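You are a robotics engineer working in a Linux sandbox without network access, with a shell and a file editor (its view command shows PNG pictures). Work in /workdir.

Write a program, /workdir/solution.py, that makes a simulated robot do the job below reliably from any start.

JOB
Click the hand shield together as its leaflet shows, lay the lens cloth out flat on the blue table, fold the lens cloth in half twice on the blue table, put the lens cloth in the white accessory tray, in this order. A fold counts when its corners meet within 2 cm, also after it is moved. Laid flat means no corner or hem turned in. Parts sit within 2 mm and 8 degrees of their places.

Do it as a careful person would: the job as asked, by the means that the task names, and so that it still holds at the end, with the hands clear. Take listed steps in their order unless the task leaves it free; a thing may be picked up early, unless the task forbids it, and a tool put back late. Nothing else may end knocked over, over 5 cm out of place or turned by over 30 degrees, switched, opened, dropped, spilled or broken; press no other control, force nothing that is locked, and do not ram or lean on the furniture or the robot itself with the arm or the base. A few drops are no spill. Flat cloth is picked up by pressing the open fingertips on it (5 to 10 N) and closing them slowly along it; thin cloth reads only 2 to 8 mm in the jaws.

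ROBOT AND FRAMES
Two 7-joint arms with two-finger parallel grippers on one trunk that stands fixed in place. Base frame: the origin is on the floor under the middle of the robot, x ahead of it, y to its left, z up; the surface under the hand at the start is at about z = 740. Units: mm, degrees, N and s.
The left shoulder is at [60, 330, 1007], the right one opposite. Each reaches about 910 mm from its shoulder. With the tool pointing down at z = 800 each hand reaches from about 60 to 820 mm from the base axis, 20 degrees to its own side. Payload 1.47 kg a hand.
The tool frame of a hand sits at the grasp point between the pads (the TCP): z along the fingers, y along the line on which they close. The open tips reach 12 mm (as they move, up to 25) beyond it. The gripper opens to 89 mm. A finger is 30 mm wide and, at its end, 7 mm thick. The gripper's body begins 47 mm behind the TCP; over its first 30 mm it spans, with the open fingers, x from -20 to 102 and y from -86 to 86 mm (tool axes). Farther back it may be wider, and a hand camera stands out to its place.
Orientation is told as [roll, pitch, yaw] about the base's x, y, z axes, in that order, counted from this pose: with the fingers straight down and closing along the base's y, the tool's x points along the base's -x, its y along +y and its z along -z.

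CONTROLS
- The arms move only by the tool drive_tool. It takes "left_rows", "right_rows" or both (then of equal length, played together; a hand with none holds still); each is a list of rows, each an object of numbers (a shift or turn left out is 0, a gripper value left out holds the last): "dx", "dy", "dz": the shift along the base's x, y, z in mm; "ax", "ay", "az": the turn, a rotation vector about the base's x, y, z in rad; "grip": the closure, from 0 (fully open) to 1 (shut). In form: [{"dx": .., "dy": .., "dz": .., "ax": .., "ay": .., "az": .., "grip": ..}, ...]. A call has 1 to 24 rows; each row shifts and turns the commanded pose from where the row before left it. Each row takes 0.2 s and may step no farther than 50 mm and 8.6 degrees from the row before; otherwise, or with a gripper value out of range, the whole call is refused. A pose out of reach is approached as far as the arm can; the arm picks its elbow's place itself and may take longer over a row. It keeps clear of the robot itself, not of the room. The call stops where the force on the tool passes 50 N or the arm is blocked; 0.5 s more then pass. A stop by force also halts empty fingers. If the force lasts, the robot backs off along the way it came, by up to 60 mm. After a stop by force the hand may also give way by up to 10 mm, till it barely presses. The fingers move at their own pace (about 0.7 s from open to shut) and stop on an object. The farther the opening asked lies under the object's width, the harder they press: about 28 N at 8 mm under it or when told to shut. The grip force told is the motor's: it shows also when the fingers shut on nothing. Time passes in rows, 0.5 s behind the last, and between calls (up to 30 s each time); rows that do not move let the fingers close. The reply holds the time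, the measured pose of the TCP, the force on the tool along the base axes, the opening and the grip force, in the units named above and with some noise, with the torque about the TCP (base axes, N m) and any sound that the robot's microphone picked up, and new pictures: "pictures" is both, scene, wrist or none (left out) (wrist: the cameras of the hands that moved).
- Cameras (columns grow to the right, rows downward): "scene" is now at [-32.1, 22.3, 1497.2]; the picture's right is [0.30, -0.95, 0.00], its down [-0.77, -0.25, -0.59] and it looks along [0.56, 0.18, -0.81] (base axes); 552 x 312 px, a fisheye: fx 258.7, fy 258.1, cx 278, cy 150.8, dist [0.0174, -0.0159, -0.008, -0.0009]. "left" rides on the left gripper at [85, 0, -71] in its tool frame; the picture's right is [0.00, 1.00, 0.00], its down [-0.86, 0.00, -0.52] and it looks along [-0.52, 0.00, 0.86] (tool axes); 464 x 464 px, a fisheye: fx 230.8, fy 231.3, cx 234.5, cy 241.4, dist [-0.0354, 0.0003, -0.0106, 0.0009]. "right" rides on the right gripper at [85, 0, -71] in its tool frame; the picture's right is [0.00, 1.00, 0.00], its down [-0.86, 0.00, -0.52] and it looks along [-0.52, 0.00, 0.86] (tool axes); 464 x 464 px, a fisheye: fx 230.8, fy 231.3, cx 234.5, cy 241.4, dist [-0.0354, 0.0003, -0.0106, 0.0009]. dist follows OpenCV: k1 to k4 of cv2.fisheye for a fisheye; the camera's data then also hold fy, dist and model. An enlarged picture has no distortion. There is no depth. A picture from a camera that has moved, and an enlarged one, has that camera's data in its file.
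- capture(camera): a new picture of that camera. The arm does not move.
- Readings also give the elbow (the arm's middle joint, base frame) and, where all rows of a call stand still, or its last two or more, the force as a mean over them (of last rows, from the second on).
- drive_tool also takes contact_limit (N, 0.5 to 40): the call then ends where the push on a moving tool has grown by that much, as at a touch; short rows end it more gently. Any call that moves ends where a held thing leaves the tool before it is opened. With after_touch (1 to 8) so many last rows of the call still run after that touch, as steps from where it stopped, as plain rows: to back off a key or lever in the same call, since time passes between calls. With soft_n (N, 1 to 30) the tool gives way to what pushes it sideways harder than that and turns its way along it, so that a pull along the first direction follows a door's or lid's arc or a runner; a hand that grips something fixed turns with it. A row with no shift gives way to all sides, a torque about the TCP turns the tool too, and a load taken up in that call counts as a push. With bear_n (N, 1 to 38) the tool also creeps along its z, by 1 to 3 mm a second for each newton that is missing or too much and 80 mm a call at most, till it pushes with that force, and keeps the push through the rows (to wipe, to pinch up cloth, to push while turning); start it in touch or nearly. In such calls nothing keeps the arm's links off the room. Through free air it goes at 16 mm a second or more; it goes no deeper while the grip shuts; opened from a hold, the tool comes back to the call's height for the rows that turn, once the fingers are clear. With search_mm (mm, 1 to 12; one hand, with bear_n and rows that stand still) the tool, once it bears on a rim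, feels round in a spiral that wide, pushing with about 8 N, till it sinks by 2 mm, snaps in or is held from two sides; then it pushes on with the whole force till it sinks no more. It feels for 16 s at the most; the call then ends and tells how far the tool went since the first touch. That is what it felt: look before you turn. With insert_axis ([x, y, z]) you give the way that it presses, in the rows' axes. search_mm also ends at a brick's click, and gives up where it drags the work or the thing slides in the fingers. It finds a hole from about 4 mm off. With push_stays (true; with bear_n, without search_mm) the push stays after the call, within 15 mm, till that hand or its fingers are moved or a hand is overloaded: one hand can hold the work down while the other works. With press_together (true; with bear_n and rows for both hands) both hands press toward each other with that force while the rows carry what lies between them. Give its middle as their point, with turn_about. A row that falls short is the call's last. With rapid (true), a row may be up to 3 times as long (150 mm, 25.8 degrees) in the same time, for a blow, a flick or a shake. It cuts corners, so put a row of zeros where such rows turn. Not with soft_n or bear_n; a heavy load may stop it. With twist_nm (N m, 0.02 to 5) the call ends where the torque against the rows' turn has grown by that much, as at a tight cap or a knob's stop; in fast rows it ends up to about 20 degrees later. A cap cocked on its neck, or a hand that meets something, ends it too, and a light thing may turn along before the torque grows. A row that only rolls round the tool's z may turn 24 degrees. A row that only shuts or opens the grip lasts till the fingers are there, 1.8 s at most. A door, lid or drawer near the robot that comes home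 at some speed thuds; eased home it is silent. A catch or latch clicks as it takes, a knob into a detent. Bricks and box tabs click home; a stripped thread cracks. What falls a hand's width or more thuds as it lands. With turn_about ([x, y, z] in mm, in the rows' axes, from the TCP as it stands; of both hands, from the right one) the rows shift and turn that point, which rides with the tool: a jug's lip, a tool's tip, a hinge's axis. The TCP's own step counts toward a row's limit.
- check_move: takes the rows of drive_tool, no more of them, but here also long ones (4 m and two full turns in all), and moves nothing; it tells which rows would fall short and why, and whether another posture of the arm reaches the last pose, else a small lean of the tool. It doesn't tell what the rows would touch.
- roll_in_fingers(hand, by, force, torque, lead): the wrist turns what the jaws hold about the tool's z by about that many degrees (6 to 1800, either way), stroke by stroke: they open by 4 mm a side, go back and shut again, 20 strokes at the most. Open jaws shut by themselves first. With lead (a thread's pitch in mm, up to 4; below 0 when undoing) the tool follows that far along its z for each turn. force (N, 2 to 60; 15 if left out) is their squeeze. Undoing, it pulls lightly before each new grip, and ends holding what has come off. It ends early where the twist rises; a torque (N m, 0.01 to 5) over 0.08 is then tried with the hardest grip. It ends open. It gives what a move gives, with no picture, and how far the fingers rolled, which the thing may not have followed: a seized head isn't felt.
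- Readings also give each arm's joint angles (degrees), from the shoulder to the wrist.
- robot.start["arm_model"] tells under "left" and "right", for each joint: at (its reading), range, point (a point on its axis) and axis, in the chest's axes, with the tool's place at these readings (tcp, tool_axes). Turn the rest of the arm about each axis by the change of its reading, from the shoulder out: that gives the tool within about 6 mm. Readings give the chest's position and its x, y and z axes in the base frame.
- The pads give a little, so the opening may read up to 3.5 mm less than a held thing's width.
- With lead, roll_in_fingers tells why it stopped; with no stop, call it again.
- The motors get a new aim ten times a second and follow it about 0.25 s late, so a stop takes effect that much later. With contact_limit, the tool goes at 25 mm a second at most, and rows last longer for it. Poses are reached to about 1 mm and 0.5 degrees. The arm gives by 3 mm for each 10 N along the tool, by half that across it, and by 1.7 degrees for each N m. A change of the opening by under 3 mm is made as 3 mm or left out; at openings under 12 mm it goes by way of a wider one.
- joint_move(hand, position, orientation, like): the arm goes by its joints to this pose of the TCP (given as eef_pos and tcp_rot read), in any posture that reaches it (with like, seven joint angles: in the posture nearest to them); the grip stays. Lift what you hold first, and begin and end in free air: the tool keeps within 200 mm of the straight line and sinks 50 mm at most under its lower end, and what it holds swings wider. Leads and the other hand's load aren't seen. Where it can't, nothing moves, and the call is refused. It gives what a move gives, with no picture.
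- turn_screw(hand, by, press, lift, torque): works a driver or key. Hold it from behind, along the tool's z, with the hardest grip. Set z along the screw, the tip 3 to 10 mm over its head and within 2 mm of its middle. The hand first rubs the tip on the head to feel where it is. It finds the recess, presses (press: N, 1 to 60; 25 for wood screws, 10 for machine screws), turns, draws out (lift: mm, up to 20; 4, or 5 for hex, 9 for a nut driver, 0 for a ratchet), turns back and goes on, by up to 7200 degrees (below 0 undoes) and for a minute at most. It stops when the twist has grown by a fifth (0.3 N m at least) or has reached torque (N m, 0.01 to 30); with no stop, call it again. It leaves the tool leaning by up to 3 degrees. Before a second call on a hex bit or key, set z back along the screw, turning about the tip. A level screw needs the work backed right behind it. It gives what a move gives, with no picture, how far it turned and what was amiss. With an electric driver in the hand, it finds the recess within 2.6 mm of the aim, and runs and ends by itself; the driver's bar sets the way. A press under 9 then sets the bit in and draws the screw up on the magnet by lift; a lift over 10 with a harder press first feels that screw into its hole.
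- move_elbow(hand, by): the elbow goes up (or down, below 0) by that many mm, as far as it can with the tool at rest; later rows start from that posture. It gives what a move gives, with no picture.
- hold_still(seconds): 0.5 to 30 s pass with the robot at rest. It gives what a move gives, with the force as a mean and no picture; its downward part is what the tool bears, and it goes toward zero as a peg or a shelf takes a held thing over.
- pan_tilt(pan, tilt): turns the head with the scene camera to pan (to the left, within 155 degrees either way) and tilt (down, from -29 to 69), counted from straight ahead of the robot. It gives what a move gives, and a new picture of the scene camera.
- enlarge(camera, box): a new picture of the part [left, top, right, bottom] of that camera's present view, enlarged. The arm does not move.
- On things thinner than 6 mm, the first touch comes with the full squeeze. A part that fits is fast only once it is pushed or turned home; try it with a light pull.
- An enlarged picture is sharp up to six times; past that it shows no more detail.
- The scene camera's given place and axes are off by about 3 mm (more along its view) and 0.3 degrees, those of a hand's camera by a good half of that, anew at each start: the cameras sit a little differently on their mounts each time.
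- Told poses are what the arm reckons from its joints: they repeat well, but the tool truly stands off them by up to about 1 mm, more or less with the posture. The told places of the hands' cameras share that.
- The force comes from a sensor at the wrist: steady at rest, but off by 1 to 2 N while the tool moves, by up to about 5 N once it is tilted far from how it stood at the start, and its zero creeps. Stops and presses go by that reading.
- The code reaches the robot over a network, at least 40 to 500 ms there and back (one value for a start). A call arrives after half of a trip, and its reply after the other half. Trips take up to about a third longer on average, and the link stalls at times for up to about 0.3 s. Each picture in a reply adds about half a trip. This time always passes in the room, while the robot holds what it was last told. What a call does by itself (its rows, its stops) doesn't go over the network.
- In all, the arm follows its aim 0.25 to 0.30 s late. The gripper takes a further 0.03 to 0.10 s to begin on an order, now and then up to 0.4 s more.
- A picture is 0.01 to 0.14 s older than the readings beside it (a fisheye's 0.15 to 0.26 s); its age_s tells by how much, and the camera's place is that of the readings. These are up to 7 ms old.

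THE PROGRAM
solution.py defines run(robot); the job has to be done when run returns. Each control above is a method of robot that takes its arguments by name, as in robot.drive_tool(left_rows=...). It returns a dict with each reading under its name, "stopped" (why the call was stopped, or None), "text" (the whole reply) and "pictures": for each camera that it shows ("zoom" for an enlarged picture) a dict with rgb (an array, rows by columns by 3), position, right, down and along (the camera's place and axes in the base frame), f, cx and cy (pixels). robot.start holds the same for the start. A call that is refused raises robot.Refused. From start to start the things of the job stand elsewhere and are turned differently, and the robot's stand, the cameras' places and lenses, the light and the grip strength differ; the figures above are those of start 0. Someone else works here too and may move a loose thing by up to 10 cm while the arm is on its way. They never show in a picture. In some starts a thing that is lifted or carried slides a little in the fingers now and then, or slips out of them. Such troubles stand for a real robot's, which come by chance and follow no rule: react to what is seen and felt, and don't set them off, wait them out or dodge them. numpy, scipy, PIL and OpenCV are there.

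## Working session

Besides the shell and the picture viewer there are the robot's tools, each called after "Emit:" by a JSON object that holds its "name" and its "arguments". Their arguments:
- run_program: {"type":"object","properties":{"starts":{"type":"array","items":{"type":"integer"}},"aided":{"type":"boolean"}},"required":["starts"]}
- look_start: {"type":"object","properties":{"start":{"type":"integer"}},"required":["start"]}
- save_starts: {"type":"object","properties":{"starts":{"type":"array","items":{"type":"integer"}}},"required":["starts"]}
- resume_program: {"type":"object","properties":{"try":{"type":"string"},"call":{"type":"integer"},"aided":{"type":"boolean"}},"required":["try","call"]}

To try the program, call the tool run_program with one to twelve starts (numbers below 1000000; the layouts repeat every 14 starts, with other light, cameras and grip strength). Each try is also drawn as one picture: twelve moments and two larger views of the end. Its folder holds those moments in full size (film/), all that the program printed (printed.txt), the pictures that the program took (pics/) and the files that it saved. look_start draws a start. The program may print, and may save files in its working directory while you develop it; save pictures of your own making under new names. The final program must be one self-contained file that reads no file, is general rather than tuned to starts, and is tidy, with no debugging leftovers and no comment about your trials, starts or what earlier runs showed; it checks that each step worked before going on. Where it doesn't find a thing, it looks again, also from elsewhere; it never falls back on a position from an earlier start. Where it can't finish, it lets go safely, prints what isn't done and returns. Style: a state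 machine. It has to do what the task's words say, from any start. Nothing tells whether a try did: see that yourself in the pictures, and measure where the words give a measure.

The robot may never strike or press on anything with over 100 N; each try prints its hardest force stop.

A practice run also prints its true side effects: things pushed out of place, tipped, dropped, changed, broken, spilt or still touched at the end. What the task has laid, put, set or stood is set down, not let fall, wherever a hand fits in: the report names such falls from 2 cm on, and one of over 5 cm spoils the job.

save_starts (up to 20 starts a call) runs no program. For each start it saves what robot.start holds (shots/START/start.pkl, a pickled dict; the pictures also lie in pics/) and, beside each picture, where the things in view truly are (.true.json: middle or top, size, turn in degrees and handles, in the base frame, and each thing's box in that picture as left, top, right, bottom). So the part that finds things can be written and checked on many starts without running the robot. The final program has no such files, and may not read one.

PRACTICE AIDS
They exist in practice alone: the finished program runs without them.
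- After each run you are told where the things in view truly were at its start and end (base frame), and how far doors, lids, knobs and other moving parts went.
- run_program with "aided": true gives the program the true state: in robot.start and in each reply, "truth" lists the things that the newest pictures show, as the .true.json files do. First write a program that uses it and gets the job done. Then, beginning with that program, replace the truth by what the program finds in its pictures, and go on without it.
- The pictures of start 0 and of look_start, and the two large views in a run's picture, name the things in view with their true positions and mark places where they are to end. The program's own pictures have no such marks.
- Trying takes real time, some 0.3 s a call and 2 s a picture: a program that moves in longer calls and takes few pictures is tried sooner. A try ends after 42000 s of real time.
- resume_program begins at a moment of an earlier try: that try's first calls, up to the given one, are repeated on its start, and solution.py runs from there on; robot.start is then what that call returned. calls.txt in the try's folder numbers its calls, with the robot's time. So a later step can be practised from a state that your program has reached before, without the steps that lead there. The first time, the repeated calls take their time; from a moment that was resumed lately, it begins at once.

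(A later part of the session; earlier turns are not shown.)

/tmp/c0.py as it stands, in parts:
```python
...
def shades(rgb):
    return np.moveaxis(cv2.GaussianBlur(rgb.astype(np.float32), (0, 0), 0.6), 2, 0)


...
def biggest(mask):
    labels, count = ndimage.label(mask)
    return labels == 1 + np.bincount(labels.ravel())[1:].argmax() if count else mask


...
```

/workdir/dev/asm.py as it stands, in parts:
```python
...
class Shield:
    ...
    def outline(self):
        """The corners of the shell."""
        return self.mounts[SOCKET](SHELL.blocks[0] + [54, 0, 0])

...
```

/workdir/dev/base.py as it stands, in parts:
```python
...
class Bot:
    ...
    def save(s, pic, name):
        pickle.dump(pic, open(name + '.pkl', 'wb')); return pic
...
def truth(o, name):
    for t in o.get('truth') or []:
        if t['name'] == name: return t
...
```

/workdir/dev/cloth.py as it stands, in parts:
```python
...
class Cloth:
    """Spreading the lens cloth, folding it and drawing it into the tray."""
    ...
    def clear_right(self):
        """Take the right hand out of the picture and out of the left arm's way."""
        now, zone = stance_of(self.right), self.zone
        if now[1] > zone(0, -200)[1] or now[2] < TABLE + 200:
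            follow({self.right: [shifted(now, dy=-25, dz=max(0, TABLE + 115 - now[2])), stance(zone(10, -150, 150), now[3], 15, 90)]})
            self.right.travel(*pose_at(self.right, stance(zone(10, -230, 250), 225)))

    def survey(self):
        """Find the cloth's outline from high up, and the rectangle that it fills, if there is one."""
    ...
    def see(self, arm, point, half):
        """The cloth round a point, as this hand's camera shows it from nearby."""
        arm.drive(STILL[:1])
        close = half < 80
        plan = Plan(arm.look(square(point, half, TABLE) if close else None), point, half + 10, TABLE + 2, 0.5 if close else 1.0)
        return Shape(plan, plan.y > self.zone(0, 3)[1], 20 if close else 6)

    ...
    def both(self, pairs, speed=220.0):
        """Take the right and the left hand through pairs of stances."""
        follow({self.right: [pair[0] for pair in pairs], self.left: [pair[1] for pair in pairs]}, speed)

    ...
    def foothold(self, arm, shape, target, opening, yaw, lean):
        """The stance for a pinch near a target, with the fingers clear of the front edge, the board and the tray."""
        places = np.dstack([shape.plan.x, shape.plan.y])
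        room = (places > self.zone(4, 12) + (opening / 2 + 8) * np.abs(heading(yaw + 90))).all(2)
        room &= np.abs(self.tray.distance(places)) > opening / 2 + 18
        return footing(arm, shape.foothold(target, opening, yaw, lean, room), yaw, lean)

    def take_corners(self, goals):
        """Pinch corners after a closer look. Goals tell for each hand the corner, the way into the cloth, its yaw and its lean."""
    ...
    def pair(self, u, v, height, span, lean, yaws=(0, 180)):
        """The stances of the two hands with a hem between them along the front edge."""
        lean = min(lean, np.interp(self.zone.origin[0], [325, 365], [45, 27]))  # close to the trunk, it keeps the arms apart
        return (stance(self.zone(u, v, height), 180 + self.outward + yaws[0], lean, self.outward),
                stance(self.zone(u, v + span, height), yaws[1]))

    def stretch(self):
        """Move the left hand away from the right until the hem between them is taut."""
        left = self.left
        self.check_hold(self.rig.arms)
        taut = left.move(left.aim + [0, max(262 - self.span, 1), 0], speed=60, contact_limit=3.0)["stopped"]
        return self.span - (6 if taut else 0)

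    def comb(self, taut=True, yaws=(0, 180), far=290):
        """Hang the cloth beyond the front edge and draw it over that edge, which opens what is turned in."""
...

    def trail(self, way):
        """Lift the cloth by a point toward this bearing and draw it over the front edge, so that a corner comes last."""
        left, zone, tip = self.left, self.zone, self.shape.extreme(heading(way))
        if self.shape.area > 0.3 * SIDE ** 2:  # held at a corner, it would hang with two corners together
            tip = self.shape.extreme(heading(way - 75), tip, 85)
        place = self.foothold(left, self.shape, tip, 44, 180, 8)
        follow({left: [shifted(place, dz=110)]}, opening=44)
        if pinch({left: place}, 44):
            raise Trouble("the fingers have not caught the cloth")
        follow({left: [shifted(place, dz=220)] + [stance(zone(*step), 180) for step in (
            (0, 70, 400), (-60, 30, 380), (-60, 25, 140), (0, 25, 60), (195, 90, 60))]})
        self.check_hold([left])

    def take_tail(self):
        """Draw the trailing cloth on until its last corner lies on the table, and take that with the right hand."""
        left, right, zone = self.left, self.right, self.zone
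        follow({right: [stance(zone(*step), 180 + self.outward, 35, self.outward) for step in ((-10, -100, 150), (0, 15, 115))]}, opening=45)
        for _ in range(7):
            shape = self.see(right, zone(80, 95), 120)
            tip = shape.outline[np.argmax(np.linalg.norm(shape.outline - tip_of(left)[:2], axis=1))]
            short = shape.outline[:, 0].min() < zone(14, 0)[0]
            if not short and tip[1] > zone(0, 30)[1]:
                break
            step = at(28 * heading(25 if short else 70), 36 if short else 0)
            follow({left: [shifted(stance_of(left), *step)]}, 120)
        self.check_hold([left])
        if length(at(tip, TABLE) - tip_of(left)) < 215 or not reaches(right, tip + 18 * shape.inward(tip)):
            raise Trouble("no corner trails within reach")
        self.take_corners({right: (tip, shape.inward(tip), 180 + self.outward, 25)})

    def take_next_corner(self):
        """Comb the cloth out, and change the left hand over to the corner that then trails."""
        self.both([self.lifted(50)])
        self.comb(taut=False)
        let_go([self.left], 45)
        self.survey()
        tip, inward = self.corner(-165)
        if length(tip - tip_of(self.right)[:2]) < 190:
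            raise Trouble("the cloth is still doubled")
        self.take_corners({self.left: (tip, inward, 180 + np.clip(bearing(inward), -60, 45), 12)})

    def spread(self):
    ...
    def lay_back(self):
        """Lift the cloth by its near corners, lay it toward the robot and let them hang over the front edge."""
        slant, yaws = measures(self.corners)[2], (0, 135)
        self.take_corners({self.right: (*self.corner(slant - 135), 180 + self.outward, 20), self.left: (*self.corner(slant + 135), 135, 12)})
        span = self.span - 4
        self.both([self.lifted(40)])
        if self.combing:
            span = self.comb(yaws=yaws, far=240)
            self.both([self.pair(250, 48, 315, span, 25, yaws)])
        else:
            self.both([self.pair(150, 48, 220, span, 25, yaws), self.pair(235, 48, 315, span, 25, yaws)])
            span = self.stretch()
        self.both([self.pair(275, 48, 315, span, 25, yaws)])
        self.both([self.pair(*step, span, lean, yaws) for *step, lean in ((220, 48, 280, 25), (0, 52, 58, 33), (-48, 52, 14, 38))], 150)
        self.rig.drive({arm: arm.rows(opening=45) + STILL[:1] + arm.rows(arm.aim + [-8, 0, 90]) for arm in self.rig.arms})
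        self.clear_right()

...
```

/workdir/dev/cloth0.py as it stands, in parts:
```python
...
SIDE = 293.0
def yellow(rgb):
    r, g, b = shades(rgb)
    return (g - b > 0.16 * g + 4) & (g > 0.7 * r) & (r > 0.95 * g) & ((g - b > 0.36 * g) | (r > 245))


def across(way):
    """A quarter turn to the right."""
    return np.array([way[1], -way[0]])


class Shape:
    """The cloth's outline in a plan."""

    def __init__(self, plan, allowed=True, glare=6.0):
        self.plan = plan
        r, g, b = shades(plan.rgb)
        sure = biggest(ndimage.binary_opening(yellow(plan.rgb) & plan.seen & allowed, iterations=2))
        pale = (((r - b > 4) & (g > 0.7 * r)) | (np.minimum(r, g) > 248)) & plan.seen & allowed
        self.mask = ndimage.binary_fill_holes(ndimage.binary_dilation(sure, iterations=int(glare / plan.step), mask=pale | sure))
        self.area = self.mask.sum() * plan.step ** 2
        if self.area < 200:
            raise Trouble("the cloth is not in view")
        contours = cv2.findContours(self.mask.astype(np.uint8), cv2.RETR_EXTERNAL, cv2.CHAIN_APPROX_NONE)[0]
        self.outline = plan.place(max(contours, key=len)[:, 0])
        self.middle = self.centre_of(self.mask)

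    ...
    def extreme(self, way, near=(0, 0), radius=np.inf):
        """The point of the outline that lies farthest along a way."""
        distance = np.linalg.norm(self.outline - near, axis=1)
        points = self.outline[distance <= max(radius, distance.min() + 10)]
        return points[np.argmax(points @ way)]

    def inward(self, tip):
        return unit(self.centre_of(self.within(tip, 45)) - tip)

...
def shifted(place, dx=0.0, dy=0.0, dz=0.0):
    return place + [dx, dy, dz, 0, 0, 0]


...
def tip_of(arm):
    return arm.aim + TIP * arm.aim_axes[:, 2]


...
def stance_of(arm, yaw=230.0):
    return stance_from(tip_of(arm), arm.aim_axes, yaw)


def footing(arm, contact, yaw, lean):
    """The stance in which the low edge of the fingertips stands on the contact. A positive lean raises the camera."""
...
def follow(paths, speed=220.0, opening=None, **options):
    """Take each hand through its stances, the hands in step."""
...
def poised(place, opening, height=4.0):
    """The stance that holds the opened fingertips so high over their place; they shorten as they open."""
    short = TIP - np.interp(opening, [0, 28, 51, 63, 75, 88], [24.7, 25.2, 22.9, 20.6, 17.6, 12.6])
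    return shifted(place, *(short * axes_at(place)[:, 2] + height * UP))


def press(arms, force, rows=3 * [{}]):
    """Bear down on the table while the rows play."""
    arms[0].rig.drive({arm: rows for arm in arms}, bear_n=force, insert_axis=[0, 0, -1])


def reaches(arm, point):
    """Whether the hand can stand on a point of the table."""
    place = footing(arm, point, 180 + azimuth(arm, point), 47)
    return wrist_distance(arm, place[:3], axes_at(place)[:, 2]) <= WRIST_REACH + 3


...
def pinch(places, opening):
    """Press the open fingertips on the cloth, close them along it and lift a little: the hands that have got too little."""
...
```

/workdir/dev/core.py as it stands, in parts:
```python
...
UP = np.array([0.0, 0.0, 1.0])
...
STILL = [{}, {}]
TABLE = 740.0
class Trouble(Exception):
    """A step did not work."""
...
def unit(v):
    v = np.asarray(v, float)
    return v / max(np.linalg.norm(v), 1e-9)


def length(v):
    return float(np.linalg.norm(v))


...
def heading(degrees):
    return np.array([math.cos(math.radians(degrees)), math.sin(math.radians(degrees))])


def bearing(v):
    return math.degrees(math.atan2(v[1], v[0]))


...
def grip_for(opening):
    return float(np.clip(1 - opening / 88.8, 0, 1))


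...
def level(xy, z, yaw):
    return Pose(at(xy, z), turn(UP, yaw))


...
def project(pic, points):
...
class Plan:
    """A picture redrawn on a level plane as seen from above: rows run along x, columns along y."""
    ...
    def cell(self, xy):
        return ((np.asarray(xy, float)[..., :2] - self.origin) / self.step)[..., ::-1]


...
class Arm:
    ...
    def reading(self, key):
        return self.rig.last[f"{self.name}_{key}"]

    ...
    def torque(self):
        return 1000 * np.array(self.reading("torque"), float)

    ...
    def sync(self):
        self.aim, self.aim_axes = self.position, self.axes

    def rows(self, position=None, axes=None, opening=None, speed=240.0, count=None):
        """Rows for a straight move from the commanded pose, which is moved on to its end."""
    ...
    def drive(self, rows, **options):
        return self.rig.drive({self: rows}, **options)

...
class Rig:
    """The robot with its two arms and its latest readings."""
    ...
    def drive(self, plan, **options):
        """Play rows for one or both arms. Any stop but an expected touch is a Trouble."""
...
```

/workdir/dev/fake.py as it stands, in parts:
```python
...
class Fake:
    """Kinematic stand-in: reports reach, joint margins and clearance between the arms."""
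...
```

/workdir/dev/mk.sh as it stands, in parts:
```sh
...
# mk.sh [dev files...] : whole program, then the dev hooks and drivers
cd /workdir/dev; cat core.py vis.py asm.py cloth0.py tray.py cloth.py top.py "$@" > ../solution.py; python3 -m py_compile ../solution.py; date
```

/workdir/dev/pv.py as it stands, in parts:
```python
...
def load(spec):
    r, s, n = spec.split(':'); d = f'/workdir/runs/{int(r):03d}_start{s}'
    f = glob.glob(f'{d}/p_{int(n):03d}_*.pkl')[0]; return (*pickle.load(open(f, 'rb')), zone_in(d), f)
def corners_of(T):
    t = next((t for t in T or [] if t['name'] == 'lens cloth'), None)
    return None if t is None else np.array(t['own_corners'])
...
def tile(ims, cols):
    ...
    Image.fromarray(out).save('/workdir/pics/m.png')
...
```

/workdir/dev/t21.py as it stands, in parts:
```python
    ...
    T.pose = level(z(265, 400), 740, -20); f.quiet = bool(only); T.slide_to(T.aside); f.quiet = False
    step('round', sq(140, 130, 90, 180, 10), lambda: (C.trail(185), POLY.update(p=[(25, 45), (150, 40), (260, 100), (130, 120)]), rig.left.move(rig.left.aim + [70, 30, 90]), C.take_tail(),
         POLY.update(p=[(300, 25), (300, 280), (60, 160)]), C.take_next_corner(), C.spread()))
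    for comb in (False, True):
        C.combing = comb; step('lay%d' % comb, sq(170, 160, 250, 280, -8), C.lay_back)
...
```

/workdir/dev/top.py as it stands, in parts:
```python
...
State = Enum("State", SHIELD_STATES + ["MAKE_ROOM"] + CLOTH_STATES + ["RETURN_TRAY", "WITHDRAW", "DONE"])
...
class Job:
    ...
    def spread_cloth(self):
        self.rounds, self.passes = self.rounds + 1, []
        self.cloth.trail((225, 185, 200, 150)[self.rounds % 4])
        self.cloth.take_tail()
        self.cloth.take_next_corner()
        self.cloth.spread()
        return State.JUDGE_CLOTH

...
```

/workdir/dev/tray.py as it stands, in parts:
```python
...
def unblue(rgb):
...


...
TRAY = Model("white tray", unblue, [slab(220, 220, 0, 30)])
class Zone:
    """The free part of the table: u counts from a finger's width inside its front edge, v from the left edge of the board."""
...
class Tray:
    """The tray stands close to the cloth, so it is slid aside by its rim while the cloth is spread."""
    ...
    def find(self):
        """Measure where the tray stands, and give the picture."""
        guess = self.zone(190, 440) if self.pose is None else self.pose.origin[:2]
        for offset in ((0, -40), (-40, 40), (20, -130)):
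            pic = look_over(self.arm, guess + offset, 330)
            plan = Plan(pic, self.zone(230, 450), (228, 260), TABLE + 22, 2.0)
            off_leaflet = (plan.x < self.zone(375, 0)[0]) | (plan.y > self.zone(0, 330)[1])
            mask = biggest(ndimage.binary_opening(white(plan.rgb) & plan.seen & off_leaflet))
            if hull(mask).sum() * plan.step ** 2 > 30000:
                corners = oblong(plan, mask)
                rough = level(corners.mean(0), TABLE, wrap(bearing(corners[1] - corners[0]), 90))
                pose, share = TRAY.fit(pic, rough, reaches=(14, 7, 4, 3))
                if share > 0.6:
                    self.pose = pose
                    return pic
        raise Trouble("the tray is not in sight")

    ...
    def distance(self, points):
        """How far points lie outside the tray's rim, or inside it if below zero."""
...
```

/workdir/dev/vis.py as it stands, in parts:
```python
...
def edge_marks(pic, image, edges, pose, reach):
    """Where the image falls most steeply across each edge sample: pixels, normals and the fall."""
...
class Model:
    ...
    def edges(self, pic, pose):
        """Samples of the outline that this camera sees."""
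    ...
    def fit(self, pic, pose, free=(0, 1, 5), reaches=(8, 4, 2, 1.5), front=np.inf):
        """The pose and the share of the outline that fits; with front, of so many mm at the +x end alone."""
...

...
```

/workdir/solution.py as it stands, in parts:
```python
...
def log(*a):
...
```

```bash
cd /workdir/runs; grep -v '^t[0-9]' 038_start109/log.txt | cut -c1-150 | head -24; grep -v '^t[0-9]' 038_start107/log.txt | grep -B6 'not in view' | cut -c1-200
```

```text
== PREPARE t0
  pic 001_survey cover[690,-188,759]y-90t0 green[610,-188,759]y-90t0 cover[530,-188,759]y-90t0 glass[419,-261,755]y-126t9 shield[434,5,771]y0t0 shield
    fit red shell [604.3   9.2 753. ] yaw -0.0 moved [-4.65  0.88  0.  ] [ 0.  0. -0.] share 0.99
    fit red shell [611.8   9.2 753. ] yaw 180.0 moved [-2.92 -0.88  0.  ] [ 0.  0. -0.] share 0.91
    fit window holder [649.5   9.2 753. ] yaw 90.0 moved [0.02 0.8  0.  ] [0. 0. 0.] share 0.72
    fit grip socket [551.    9.2 753. ] yaw -0.0 moved [ 0.78 -0.04  0.  ] [0. 0. 0.] share 0.88
    fit window holder [557.6   9.2 753. ] yaw -90.0 moved [ 0.03 -8.28  0.  ] [0. 0. 0.] share 0.01
    fit grip socket [653.4   4.2 753. ] yaw 180.0 moved [12.42  5.03  0.  ] [0. 0. 0.] share 0.21
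== MAKE_ROOM t14
  pic 002___init__ cloth [[601,386,1],[653,289,2],[552,202,2],[566,228,38]] top 65 open 0.18 pairs 110 46 | 133 166 all 190
zone [371.26915565 123.22956109]
  pic 003_find cloth [[230,263,1],[282,166,2],[181,79,2],[195,105,38]] top 65 open 0.18 pairs 110 46 | 133 166 all 190
    fit white tray [595.  521.4 740. ] yaw -13.1 moved [ 7.03 -1.03  0.  ] [0.  0.  0.3] share 0.51
  pic 004_find cloth [[230,263,1],[282,166,2],[181,79,2],[195,105,38]] top 65 open 0.18 pairs 110 46 | 133 166 all 190
    fit white tray [595.5 523.9 740. ] yaw -13.1 moved [-3.63  2.78  0.  ] [0.  0.  0.2] share 0.51
  pic 005_find cloth [[230,263,1],[282,166,2],[181,79,2],[195,105,38]] top 65 open 0.18 pairs 110 46 | 133 166 all 190
    fit white tray [595.  520.9 740. ] yaw -13.1 moved [-1.04 -3.69  0.  ] [0. 0. 0.] share 0.50
!! the tray is not in sight
== MAKE_ROOM t27
  pic 006_find cloth [[230,263,1],[282,166,2],[181,79,2],[195,105,38]] top 65 open 0.18 pairs 110 46 | 133 166 all 190
    fit white tray [594.8 521.2 740. ] yaw -13.2 moved [ 6.44 -0.91  0.  ] [0.  0.  0.3] share 0.50
  pic 007_find cloth [[230,263,1],[282,166,2],[181,79,2],[195,105,38]] top 65 open 0.18 pairs 110 46 | 133 166 all 190
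    fit white tray [595.5 523.7 740. ] yaw -13.1 moved [-3.64  3.01  0.  ] [0.  0.  0.1] share 0.50
  pic 008_find cloth [[230,263,1],[282,166,2],[181,79,2],[195,105,38]] top 65 open 0.18 pairs 110 46 | 133 166 all 190
== JUDGE_CLOTH t179
  pic 018_survey cloth [[35,68,3],[43,271,1],[212,244,2],[235,66,17]] top 40 open 0.63 pairs 203 180 | 171 200 all 281
  shape t181 area 0.66 rect [[29,32],[38,268],[275,259],[266,22]] size [237. 237.  -2.] misfit [13.  4.  9.]
== LAY_BACK t181
  pic 019_take_corners cloth [[35,68,3],[43,271,1],[212,244,2],[235,66,17]] top 40 open 0.63 pairs 203 180 | 171 200 all 281
  pic 020_take_corners cloth [[35,68,3],[43,271,1],[212,244,2],[235,66,17]] top 40 open 0.63 pairs 203 180 | 171 200 all 281
!! the cloth is not in view
```

```bash
cd /workdir; python3 dev/pv.py 3 200 0.9 38:109:3@raw 38:107:19@raw 38:107:20@raw
```

```text
(no output)
```

View /workdir/pics/m.png

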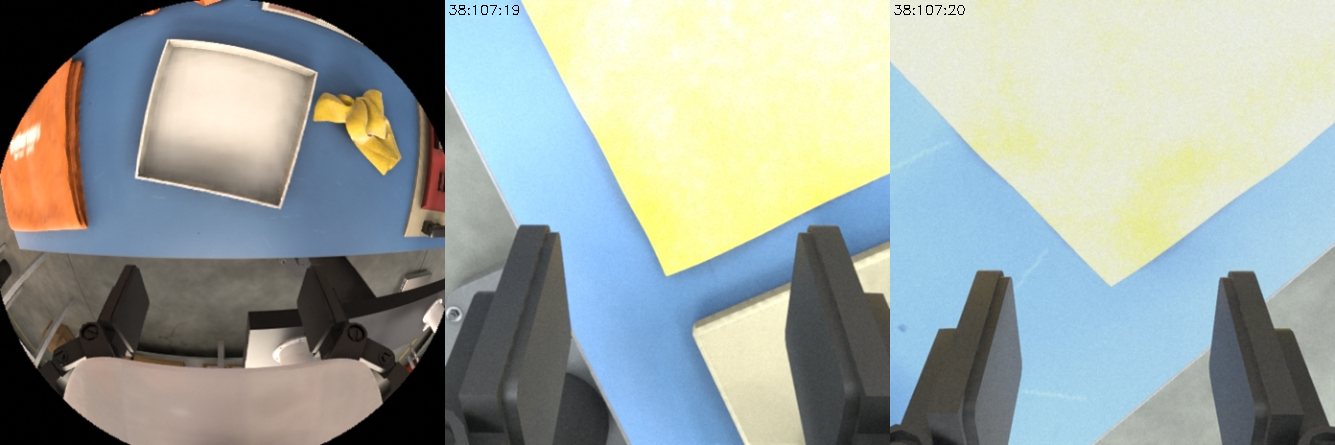

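```bash
cd /workdir; sed -n 130,240p dev/vis.py; cat > dev/v27.py <<'E'
from pv import *
pic,pos,axes,op,T,o,f=load('38:109:3')
print([t for t in T if 'tray' in t['name']])
t=[t for t in T if 'tray' in t['name']][0]
pose,share=TRAY.fit(pic,level((595,521),TABLE,-13),reaches=(14,7,4,3)); print(pose.origin,pose.yaw,share)
E_=TRAY.edges(pic,pose); im=cv2.resize(pic['rgb'],None,fx=4,fy=4,interpolation=cv2.INTER_CUBIC)
px,n,fall=edge_marks(pic,unblue(pic['rgb']),E_,pose,3)
for p in project(pic,pose(E_[:,0])): cv2.circle(im,tuple(map(int,p*4+1.5)),1,(255,0,0),-1)
for p,fl in zip(px,fall): cv2.circle(im,tuple(map(int,p*4+1.5)),1,(0,255,0) if fl>3 else (0,0,0),-1)
Image.fromarray(im[100:950,480:1450]).save('/workdir/pics/m.png')
E
cd dev; python3 v27.py
```

```text
        def flatten(points):
            local = (points - eye) @ view
            return (100 * local[..., :2] / local[..., 2:]).astype(np.float32)
        outlines = [corners[cv2.convexHull(flatten(corners), returnPoints=False).ravel()] for corners in self.blocks]
        samples = []
        for outline in outlines:
            others = [flatten(other) for other in outlines if other is not outline]
            for a, b in zip(outline, np.roll(outline, 1, 0)):
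                outward = unit(np.cross(a - eye, b - eye))
                samples += [s for s in edge(a, b, outward * np.sign(outward @ (a - outline.mean(0))))
                            if abs(s[0, 0]) >= self.gap / 2
                            and all(cv2.pointPolygonTest(other, flatten(s[0]).tolist(), True) < -0.3 for other in others)]
        return np.array(samples)

    def fit(self, pic, pose, free=(0, 1, 5), reaches=(8, 4, 2, 1.5), front=np.inf):
        """The pose and the share of the outline that fits; with front, of so many mm at the +x end alone."""
        def edges_of(view, trial):
            edges = self.edges(view, trial)
            return edges[edges[:, 0, 0] > self.size[0] / 2 - front]
        scale = pic["f"] / length(pic["position"] - pose.origin)
        return align([(pic, self.shade(pic["rgb"]))], edges_of, pose, free, [max(2, r * scale) for r in reaches])

    def stances(self, guess):
        """The ways in which it may rest at a guessed place, each with the freedoms that this leaves."""
        yield guess, (0, 1, 5)

    def locate(self, pic, *guesses):
        """The best fit near the guesses. A tilted, raised or sunken pose is taken only where it fits clearly better."""
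        fits = []
        resting = [(*self.fit(pic, stance, free, (11, 7, 3, 1.5)), free) for guess in guesses for stance, free in self.stances(guess)]
        for pose, share, free in sorted(resting, key=lambda fit: -fit[1])[:2]:
            best = share
            for nearer in (0, 16, -14):
                if best > 0.85:
                    break
                start = Pose(pose.origin + nearer * unit(pic["position"] - pose.origin), pose.axes)
                loose, loose_share = self.fit(pic, self.fit(pic, start, free, (9, 4))[0], range(6), (4, 3, 2, 1.5))
                if loose_share > best + 0.08:
                    best, found = loose_share, Pose(loose.origin - 2 * unit(pic["position"] - loose.origin), loose.axes)
            if best > share and max((pose.inverse() @ found).tilt, abs(found.origin[2] - pose.origin[2])) > (3 if best > 0.9 else 6):
                pose = found
            fits.append((best - 0.08 * (best > share), pose, best))
        return max(fits, key=lambda fit: fit[0])[1:]

    def guesses(self, plan, allowed, count=3):
        """The level poses at which the plan shows this thing's oblong best."""
        image = self.shade(plan.rgb)
        middle = (np.array(image.shape[::-1]) - 1) / 2
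        best, best_yaw = np.zeros(image.shape), np.zeros(image.shape)
        for yaw in range(0, 180, 6):
            spin = cv2.getRotationMatrix2D(tuple(middle), -yaw, 1)
            turned = cv2.warpAffine(image, spin, image.shape[::-1], borderMode=cv2.BORDER_REPLICATE)
            sides = []
            for axis in (0, 1):
                half, span = round(self.size[axis] / 2 / plan.step), round(0.9 * self.size[1 - axis] / plan.step)
                slope = np.clip(ndimage.gaussian_filter1d(turned, 0.8, axis, order=1), -15, 15)
                sides += [np.roll(ndimage.uniform_filter1d(ndimage.maximum_filter1d(s * slope, 4, axis), span, 1 - axis), s * half, axis)
                          for s in (-1, 1)]
            score = cv2.warpAffine(np.mean(sides, 0) + np.min(sides, 0), spin, image.shape[::-1], flags=cv2.WARP_INVERSE_MAP)
            best_yaw[score > best] = yaw
            best = np.maximum(best, score)
        best = ndimage.gaussian_filter(best, 1.0) * (allowed & plan.seen)
        poses = []
        for _ in range(count):
            cell = np.unravel_index(best.argmax(), best.shape)
            if best[cell] < 4:
                break
            poses.append(level([plan.x[cell], plan.y[cell]], plan.z - self.size[2], best_yaw[cell]))
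            best[np.hypot(plan.x - plan.x[cell], plan.y - plan.y[cell]) < 35] = 0
        return poses


class GripModel(Model):
    """The grip has a foot at one end, and may have fallen on its side."""

    def stances(self, guess):
        for yaw in (guess.yaw, guess.yaw + 180):
            upright = level(guess.origin, guess.origin[2], yaw)
            yield upright, (0, 1, 5)
            for roll in (90, -90):
                for middle in (12, 30):
                    yield upright.nudged([0, 0, 14, roll, 0, 0]).nudged([0, 0, -middle, 0, 0, 0]), (0, 2, 4)


def calibrate(arm):
    """Find where the hand's camera truly sits from how it sees the open fingers."""
    half = arm.opening / 2
    edges = np.concatenate([e for s in (-1, 1) for e in (
        edge([15, s * (half + 7.29), -2], [15, s * (half + 7.29), 9], [0, s, 0], 0.6),
        edge([14, s * (half + 3.5), 12.55], [14, s * (half + 6), 12.55], UP, 0.2),
        edge([-11, s * half, 11.98], [11, s * half, 11.98], UP, 1),
        edge([-15.06, s * half, -12], [-15.06, s * half, 7], [-1, 0, 0], 1))])
    arm.lens, views = arm.rig.capture(arm.name), []
    for box in ([95, 270, 175, 350], [294, 270, 374, 350]):
        pic = mounted(arm.rig.enlarge(arm.name, box), Pose(np.zeros(3)))
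        views.append((pic, -60 * np.log(shades(pic["rgb"]).max(0) + 20)))
    fingers, share = align(views, lambda pic, pose: edges, Pose(np.zeros(3)), (0, 1, 2), (40, 12, 4, 2), 1.5)
    if share > 0.2 and length(fingers.origin) < 9:
        arm.eye = CAMERA_IN_TOOL - fingers.origin + [0.35, 0.1, -2.2]


CLEAR = Model("clear cover glass", cyan, [slab(108.4, 51.4, 0, 3)])
FILTER = Model("dark green filter glass", green, [slab(108, 51, 2.5, 3)])
RETAINER = Model("yellow retainer", amber, [slab(108.3, 51.3, 0, 12)])
GRIP = GripModel("black grip", black, [block((-55, 55), (-14, 14), (20, 42), 4.5), block((15, 55), (-14.2, 14.2), (0, 20)),
                                       block((-32, -20), (-6, 6), (0, 20))])
HOLDER = Model("window holder", not_red, [slab(115.2, 58.2, 18.2, 18.5)], gap=40)
SHELL = Model("red shell", lambda rgb: -not_red(rgb), [slab(259, 204, 28.5, 29)])
SOCKET = Model("grip socket", dull, [slab(47.2, 35.2, 0, 9.5)])


[{'name': 'white accessory tray', 'top': [596.0, 521.0, 744.0], 'size': [210.0, 210.0], 'yaw': -103.0}, {'name': 'white accessory tray', 'centre': [596.0, 521.0, 755.0], 'size': [220.0, 220.0, 30.0], 'yaw': -103.0, 'tilt': 0, 'foot_top_z': [740.0, 770.0]}]
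[595.  521.4 740. ] -13.129488677068267 0.5051369863013698
```

View /workdir/pics/m.png

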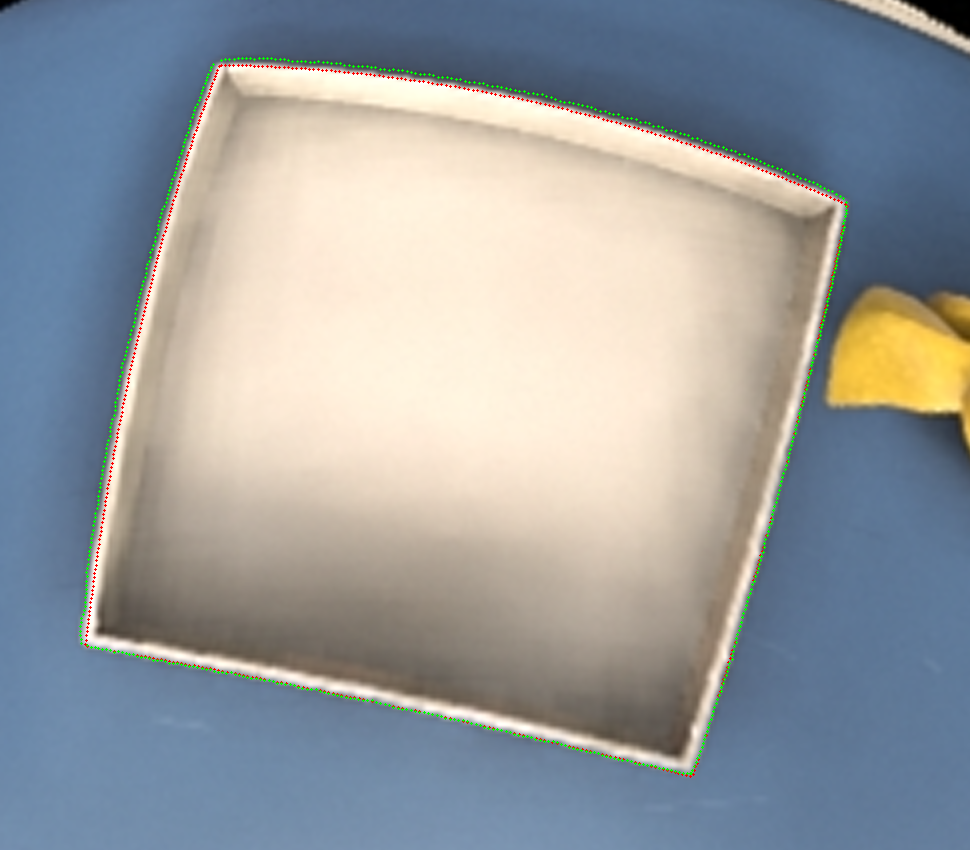

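```bash
cd /workdir/dev; cp cloth.py cloth_038.py; cp cloth0.py cloth0_038.py; python3 - <<'E'
import re
def sub(f,a,b):
    s=open(f).read(); assert s.count(a)==1,(f,a,s.count(a)); open(f,'w').write(s.replace(a,b))
sub('tray.py','reaches=(14, 7, 4, 3)','reaches=(14, 8, 6)')
sub('cloth0.py','''    def __init__(self, plan, allowed=True, glare=6.0):
        self.plan = plan
        r, g, b = shades(plan.rgb)
        sure = biggest(ndimage.binary_opening(yellow(plan.rgb) & plan.seen & allowed, iterations=2))
''','''    def __init__(self, plan, allowed=True, glare=6.0):
        self.plan = plan
        r, g, b = shades(plan.rgb)
        washed_out = (r - b > -8) & (np.minimum(r, g) > max(205, 0.94 * np.percentile(g, 98))) & (glare > 10)
        sure = biggest(ndimage.binary_opening((yellow(plan.rgb) | washed_out) & plan.seen & allowed, iterations=2))
''')
sub('cloth.py','''        return Shape(plan, plan.y > self.zone(0, 3)[1], 20 if close else 6)''',
'''        free = (plan.y > self.zone(0, 3)[1]) & (plan.x > self.zone(-12, 0)[0]) & (self.tray.distance(np.dstack([plan.x, plan.y])) > 0)
        return Shape(plan, free if close else plan.y > self.zone(0, 3)[1], 20 if close else 6)''')
sub('cloth.py','''        if self.combing:
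            span = self.comb(yaws=yaws, far=240)
            self.both([self.pair(250, 48, 315, span, 25, yaws)])
        else:
            self.both([self.pair(150, 48, 220, span, 25, yaws), self.pair(235, 48, 315, span, 25, yaws)])
            span = self.stretch()
''','''        self.both([self.pair(150, 48, 220, span, 25, yaws), self.pair(235, 48, 315, span, 25, yaws)])
        span = self.stretch()
''')
sub('cloth.py','''    def trail(self, way):
        """Lift the cloth by a point toward this bearing and draw it over the front edge, so that a corner comes last."""
        left, zone, tip = self.left, self.zone, self.shape.extreme(heading(way))
        if self.shape.area > 0.3 * SIDE ** 2:  # held at a corner, it would hang with two corners together
            tip = self.shape.extreme(heading(way - 75), tip, 85)
        place = self.foothold(left, self.shape, tip, 44, 180, 8)
        follow({left: [shifted(place, dz=110)]}, opening=44)
        if pinch({left: place}, 44):
''','''    def loose_end(self, other):
        """The stance for a pinch at the cloth's outermost end, or at the one across from it."""
        shape, zone = self.shape, self.zone
        out = shape.outline - shape.middle
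        reach = np.linalg.norm(out, axis=1) - np.maximum(shape.outline[:, 0] - zone(275, 0)[0], 0)
        if other:
            reach[out @ out[reach.argmax()] > 0] = 0
        tip = shape.outline[reach.argmax()]
        if shape.area > 0.6 * SIDE ** 2:  # held at a corner, it would hang with two corners together
            tip = shape.extreme(across(unit(shape.middle - tip)), tip, 85)
        places = [self.foothold(self.left, shape, tip, 42, yaw, lean) for yaw in range(120, 300, 30) for lean in (8, -8)]
        return min(places, key=lambda place: length(place[:2] - tip) + max(0, place[0] + 105 * heading(place[3] - 180)[0] - zone(370, 0)[0]))

    def trail(self, other):
        """Lift the cloth by a loose end and draw it over the front edge, so that a corner comes last."""
        left, zone, place = self.left, self.zone, self.loose_end(other)
        follow({left: [shifted(place, dz=110)]}, opening=42)
        if pinch({left: place}, 42):
''')
sub('cloth.py','''        self.take_corners({right: (tip, shape.inward(tip), 180 + self.outward, 25)})
''','''        self.take_corners({right: (tip, shape.inward(tip), 180 + self.outward, 25)})
        if right.opening > 2.65:
            raise Trouble("more than one corner trails")
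''')
sub('cloth.py','''        if length(tip - tip_of(self.right)[:2]) < 190:
            raise Trouble("the cloth is still doubled")
        self.take_corners({self.left: (tip, inward, 180 + np.clip(bearing(inward), -60, 45), 12)})
''','''        distance = length(tip - tip_of(self.right)[:2])
        if distance < 135:
            raise Trouble("the cloth is still doubled")
        if distance < 195:
            follow({self.right: [shifted(stance_of(self.right), dy=-10, dz=85)]})
        self.take_corners({self.left: (tip, inward, 180 + np.clip(bearing(inward), -60 if distance > 195 else 0, 45), 12)})
        follow({self.left: [shifted(stance_of(self.left), dy=max(0, 200 - distance), dz=30)]})
''')
sub('top.py','self.cloth.trail((225, 185, 200, 150)[self.rounds % 4])','self.cloth.trail(other=self.rounds % 2 == 0)')
E
cat > e23.py <<'E'
CAP = 600
import json, random
def true_corners(rig):
    t = truth(rig.last, 'lens cloth')
    if not t: return None
    k = np.array(t['own_corners'], float); c = k[:, :2].mean(0)
    return np.array([k[np.argmax((k[:, :2] - c) @ heading(a))] for a in (-135, 135, 45, -45)])
class ClothOnly(Job):
    def next_part(self): return State.MAKE_ROOM
    def survey_board(self):
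        self.shield.survey(); return State.MAKE_ROOM
    def fold_once(self):
        self.passes = []; rig = self.rig; R, L = rig.right, rig.left
        rnd = random.Random(os.getcwd() + str(rig.last['t']))
        first = True
        while rig.last['t'] < CAP:
            rig.drive({L: STILL[:1]}); K = true_corners(rig)
            sides = [length(K[0] - K[3]), length(K[1] - K[2])]
            log('  flat?', np.round(sides), np.round([length(K[0] - K[1]), length(K[3] - K[2])]))
            if not first and min(sides) < 284: break
            a, b = (K[0] + K[3])[:2] / 2, (K[1] + K[2])[:2] / 2
            if not first and (not reaches(R, a + [0, 20]) or K[:, 0].min() < self.cloth.zone(5, 0)[0] or K[:, 1].min() < self.cloth.zone(0, 8)[1]): break
            line, way = unit(b - a), bearing(b - a); fwd = across(line)
            force = rnd.choice([4, 8, 8, 16]); P = {}; places = {}
            for arm, base, sgn in ((R, a, 1), (L, b, -1)):
                p = P[arm] = dict(hand=arm.name, force=force, opening=rnd.choice([30, 35, 40, 45, 50, 58, 68]), roll=round(rnd.uniform(-1.3, 1.3), 2), delta=round(rnd.uniform(-9, 9), 1),
                         lean=30 if arm is R else rnd.choice([-12, -12, -25, 0.01, 8]), inset=rnd.choice([7, 14, 25]))
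                place = footing(arm, base + p['delta'] * fwd + sgn * p['inset'] * line, way + 180, p['lean'])
                p['lean'] = round(float(place[4:] @ line), 1)
                place[4:] += p['roll'] * fwd; places[arm] = place
            if first: follow({arm: [shifted(pl, dz=110)] for arm, pl in places.items()})
            first = False
            rig.drive({arm: arm.rows(opening=P[arm]['opening']) for arm in P})
            follow({arm: [poised(pl, P[arm]['opening'], 14), poised(pl, P[arm]['opening'])] for arm, pl in places.items()})
            rig.drive({arm: [{}, {}, {}] for arm in P})
            for arm, p in P.items(): p['F0'], p['T0'] = arm.force.tolist(), arm.torque.tolist()
            press([R, L], force, 4 * [{}])
            for arm, p in P.items(): p['F1'], p['T1'], p['pos1'], p['w1'] = arm.force.tolist(), arm.torque.tolist(), (arm.position + 24 * arm.axes[:, 2]).tolist(), arm.opening
            K1 = true_corners(rig); t0 = rig.last['t']
            with suppress(Slip):
                rig.drive({arm: [{"grip": 1.0}, {}] for arm in P})
                for arm, p in P.items(): p['w2'], p['F2'], p['T2'], p['dt'] = arm.opening, arm.force.tolist(), arm.torque.tolist(), rig.last['t'] - t0
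                K2 = true_corners(rig)
                rig.drive({arm: arm.rows(arm.aim + 16 * UP, count=2) for arm in P})
            for arm in P: arm.sync()
            K3 = true_corners(rig)
            for arm, p in P.items(): p['w3'], p['g3'], p['pos3'] = arm.opening, arm.reading('grasp_force'), (arm.position + 24.7 * arm.axes[:, 2]).tolist()
            rig.drive({arm: arm.rows(arm.aim - 7 * UP, count=1) for arm in P})
            press([R, L], 8)
            extra = rnd.choice([6, 20])
            rig.drive({arm: [{'grip': grip_for(min(P[arm]['opening'] + extra, 86))}, {}] for arm in P}, bear_n=8, insert_axis=[0, 0, -1])
            rig.drive({arm: arm.rows(arm.aim + 20 * UP) for arm in P})
            K4 = true_corners(rig)
            for arm, p in P.items():
                p.update(K=K.tolist(), K1=K1.tolist(), K2=K2.tolist(), K3=K3.tolist(), K4=K4.tolist(), way=way, extra=extra, t=t0)
                with open('pinch.jsonl', 'a') as f: print(json.dumps(p), file=f)
        rig.drive({arm: arm.rows(arm.aim + 60 * UP) for arm in rig.arms}); self.cloth.clear_right()
        return State.JUDGE_CLOTH
def run(robot):
    global PATIENCE
    PATIENCE = CAP - 40
    ClothOnly(robot).run()
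E
./mk.sh dbg.py e23.py; sed -i 's/C.trail(185)/C.trail(False)/; s/for comb in (False, True):/for comb in (False,):/' t21.py; cat > v28.py <<'E'
from pv import *
import time
# loose ends on the saved surveys before each round + close-up masks
class Z:
    def __init__(s,o): s.origin=o
    __call__=Zone.__call__
import fake
ims=[]
for st in (100,103,104,105,108,110):
    d=f'/workdir/runs/038_start{st}'; L=[l for l in open(d+'/log.txt') if not l.startswith('t')]
    for i,l in enumerate(L):
        if l.startswith('== SPREAD') and len(ims)<30:
            n=[int(x.split()[1][:3]) for x in L[:i] if '_survey' in x][-1]
            pic,pos,axes,op,T,o,f=load(f'38:{st}:{n}')
            F=fake.Fake(st%14); rig=Rig(F); z=Z(o); tr=Tray(rig,z); tr.pose=tr.aside; C=Cloth(rig,z,tr)
            plan=Plan(pic,z(170,195),235,TABLE+2); C.shape=Shape(plan,(plan.y>z(0,-25)[1])&(plan.x>z(-25,0)[0]))
            im=plan.rgb.copy()
            for other,col in ((False,(255,0,0)),(True,(0,90,0))):
                t=time.time(); p=C.loose_end(other); dt=time.time()-t
                for s in (-1,1):
                    c=p[:2]+s*24*heading(p[3]+90); cv2.line(im,*[tuple(map(int,plan.cell(c+k*14*heading(p[3])))) for k in (-1,1)],col,3)
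            for k in corners_of(T): cv2.circle(im,tuple(map(int,plan.cell(k))),4,(0,0,0),-1)
            c=plan.cell(C.shape.middle).astype(int); im=np.pad(im,((150,150),(150,150),(0,0)))[c[1]:c[1]+300,c[0]:c[0]+300]
            ims.append(cv2.resize(im[::-1,::-1],(240,240)))
print(dt); tile(ims,6)
pic,pos,axes,op,T,o,f=load('38:107:20'); P=Plan(pic,o+[60,260],70,TABLE+2,0.5); s=Shape(P,P.x>o[0]-12,20); print(s.area,s.extreme(heading(135))-o)
E
python3 v28.py
```

```text
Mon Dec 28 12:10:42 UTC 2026Traceback (most recent call last):
  File "/workdir/dev/v28.py", line 16, in <module>
    plan=Plan(pic,z(170,195),235,TABLE+2); C.shape=Shape(plan,(plan.y>z(0,-25)[1])&(plan.x>z(-25,0)[0]))
                                                   ~~~~~^^^^^^^^^^^^^^^^^^^^^^^^^^^^^^^^^^^^^^^^^^^^^^^^
  File "/workdir/solution.py", line 1069, in __init__
    raise Trouble("the cloth is not in view")
solution.Trouble: the cloth is not in view
```

View /workdir/pics/m.png

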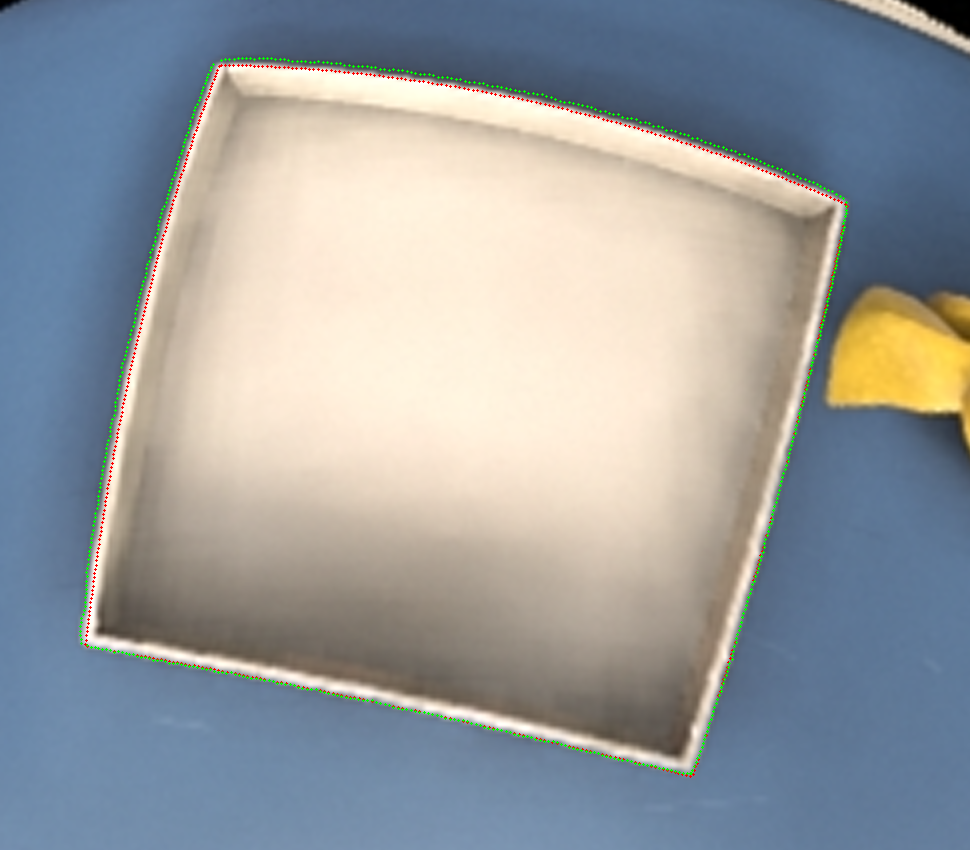

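```bash
cd /workdir/dev; sed -i 's/plan=Plan(pic,z(170,195),235,TABLE+2); C.shape/plan=Plan(pic,corners_of(T).mean(0)[:2],235,TABLE+2); C.shape/' v28.py; python3 v28.py; python3 t21.py 0,1,7 round lay0 2>&1 | grep -iv '^ *t\?[0-9]' | tail -30
```

```text
0.4341397285461426
7222.5 [ 44.  270.5]
==== layout 0
  joint_move right [ 330. -480. 1020.]
-- round
Traceback (most recent call last):
  File "/workdir/dev/t21.py", line 26, in <module>
    step('round', sq(140, 130, 90, 180, 10), lambda: (C.trail(False), POLY.update(p=[(25, 45), (150, 40), (260, 100), (130, 120)]), rig.left.move(rig.left.aim + [70, 30, 90]), C.take_tail(),
    ~~~~^^^^^^^^^^^^^^^^^^^^^^^^^^^^^^^^^^^^^^^^^^^^^^^^^^^^^^^^^^^^^^^^^^^^^^^^^^^^^^^^^^^^^^^^^^^^^^^^^^^^^^^^^^^^^^^^^^^^^^^^^^^^^^^^^^^^^^^^^^^^^^^^^^^^^^^^^^^^^^^^^^^^^^^^^^^^^^^^^^^^^^
  File "/workdir/dev/t21.py", line 24, in step
    fn()
    ~~^^
  File "/workdir/dev/t21.py", line 26, in <lambda>
    step('round', sq(140, 130, 90, 180, 10), lambda: (C.trail(False), POLY.update(p=[(25, 45), (150, 40), (260, 100), (130, 120)]), rig.left.move(rig.left.aim + [70, 30, 90]), C.take_tail(),
                                                                                                                                                                                ~~~~~~~~~~~^^
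  File "/workdir/solution.py", line 1607, in take_tail
    raise Trouble("more than one corner trails")
solution.Trouble: more than one corner trails
```

View /workdir/pics/m.png

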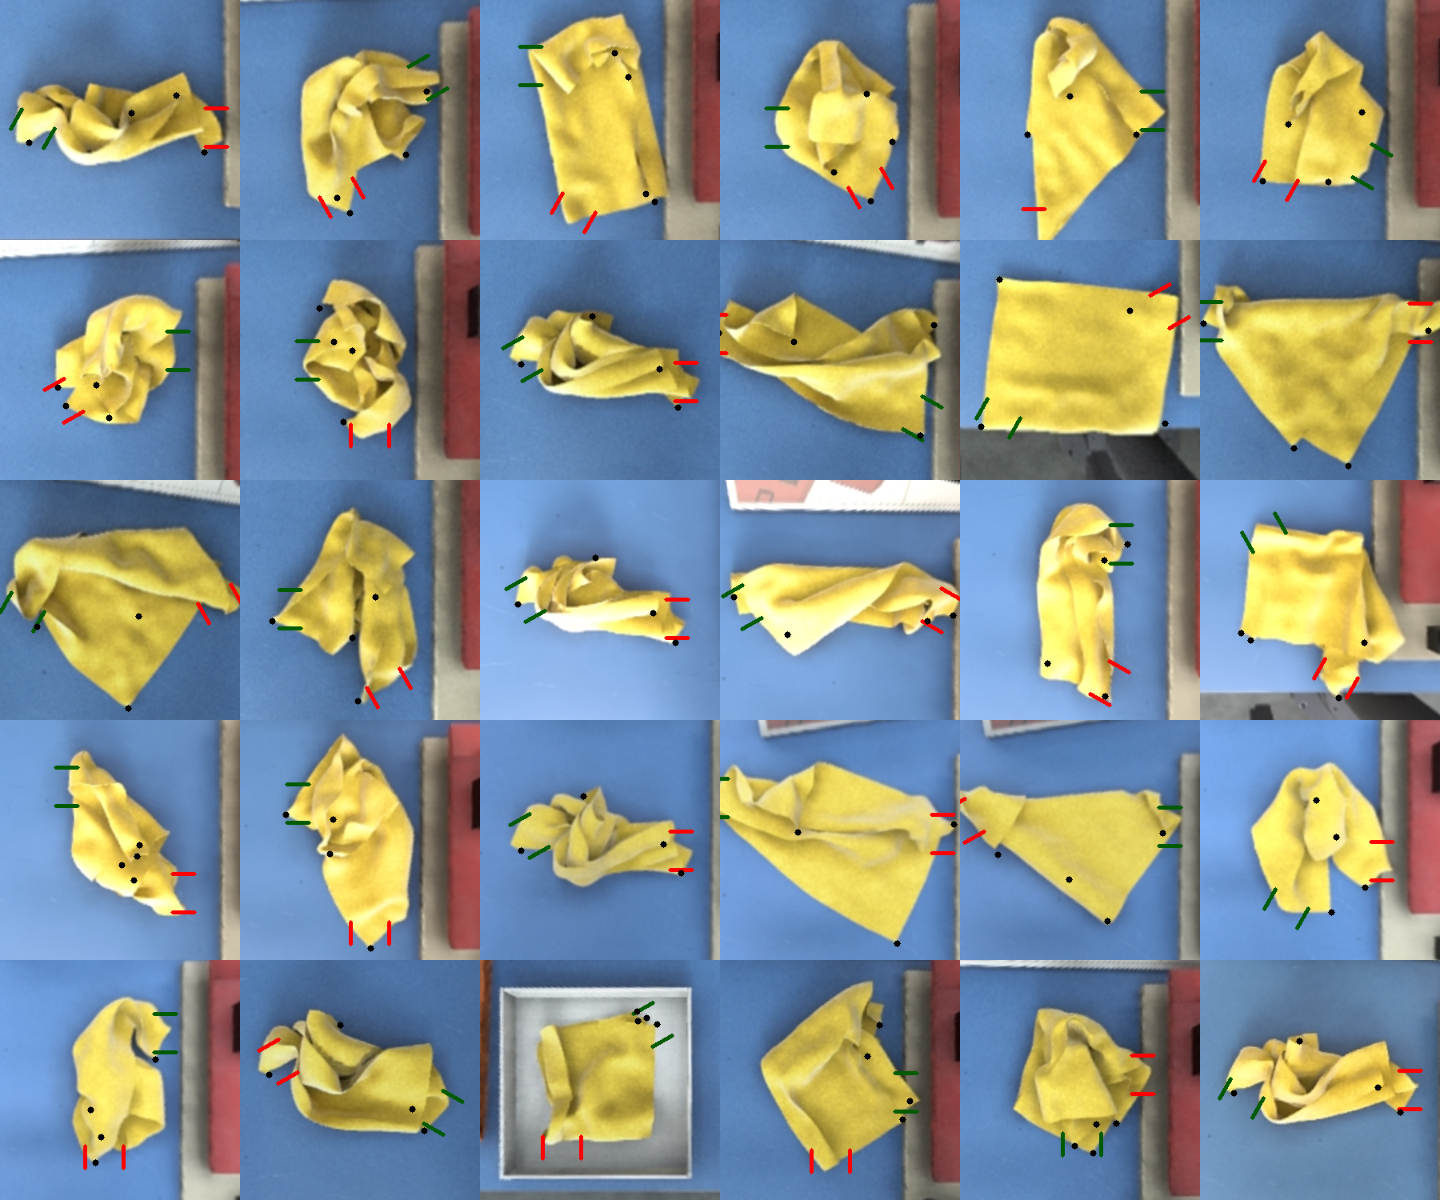

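```bash
cd /workdir/dev; grep -n "grip_width" fake.py | head -3; sed -i 's/max(3\.[0-9], /max(2.0, /; s/max(3, /max(2.0, /' fake.py; grep -n "max(" fake.py | head
```

```text
28:                if 'grip' in r: self.s[h + '_grasp_force'] = 28; self.s[h + '_grip_width'] = max(self.grip, 88.8 * (1 - r['grip']))
28:                if 'grip' in r: self.s[h + '_grasp_force'] = 28; self.s[h + '_grip_width'] = max(self.grip, 88.8 * (1 - r['grip']))
```

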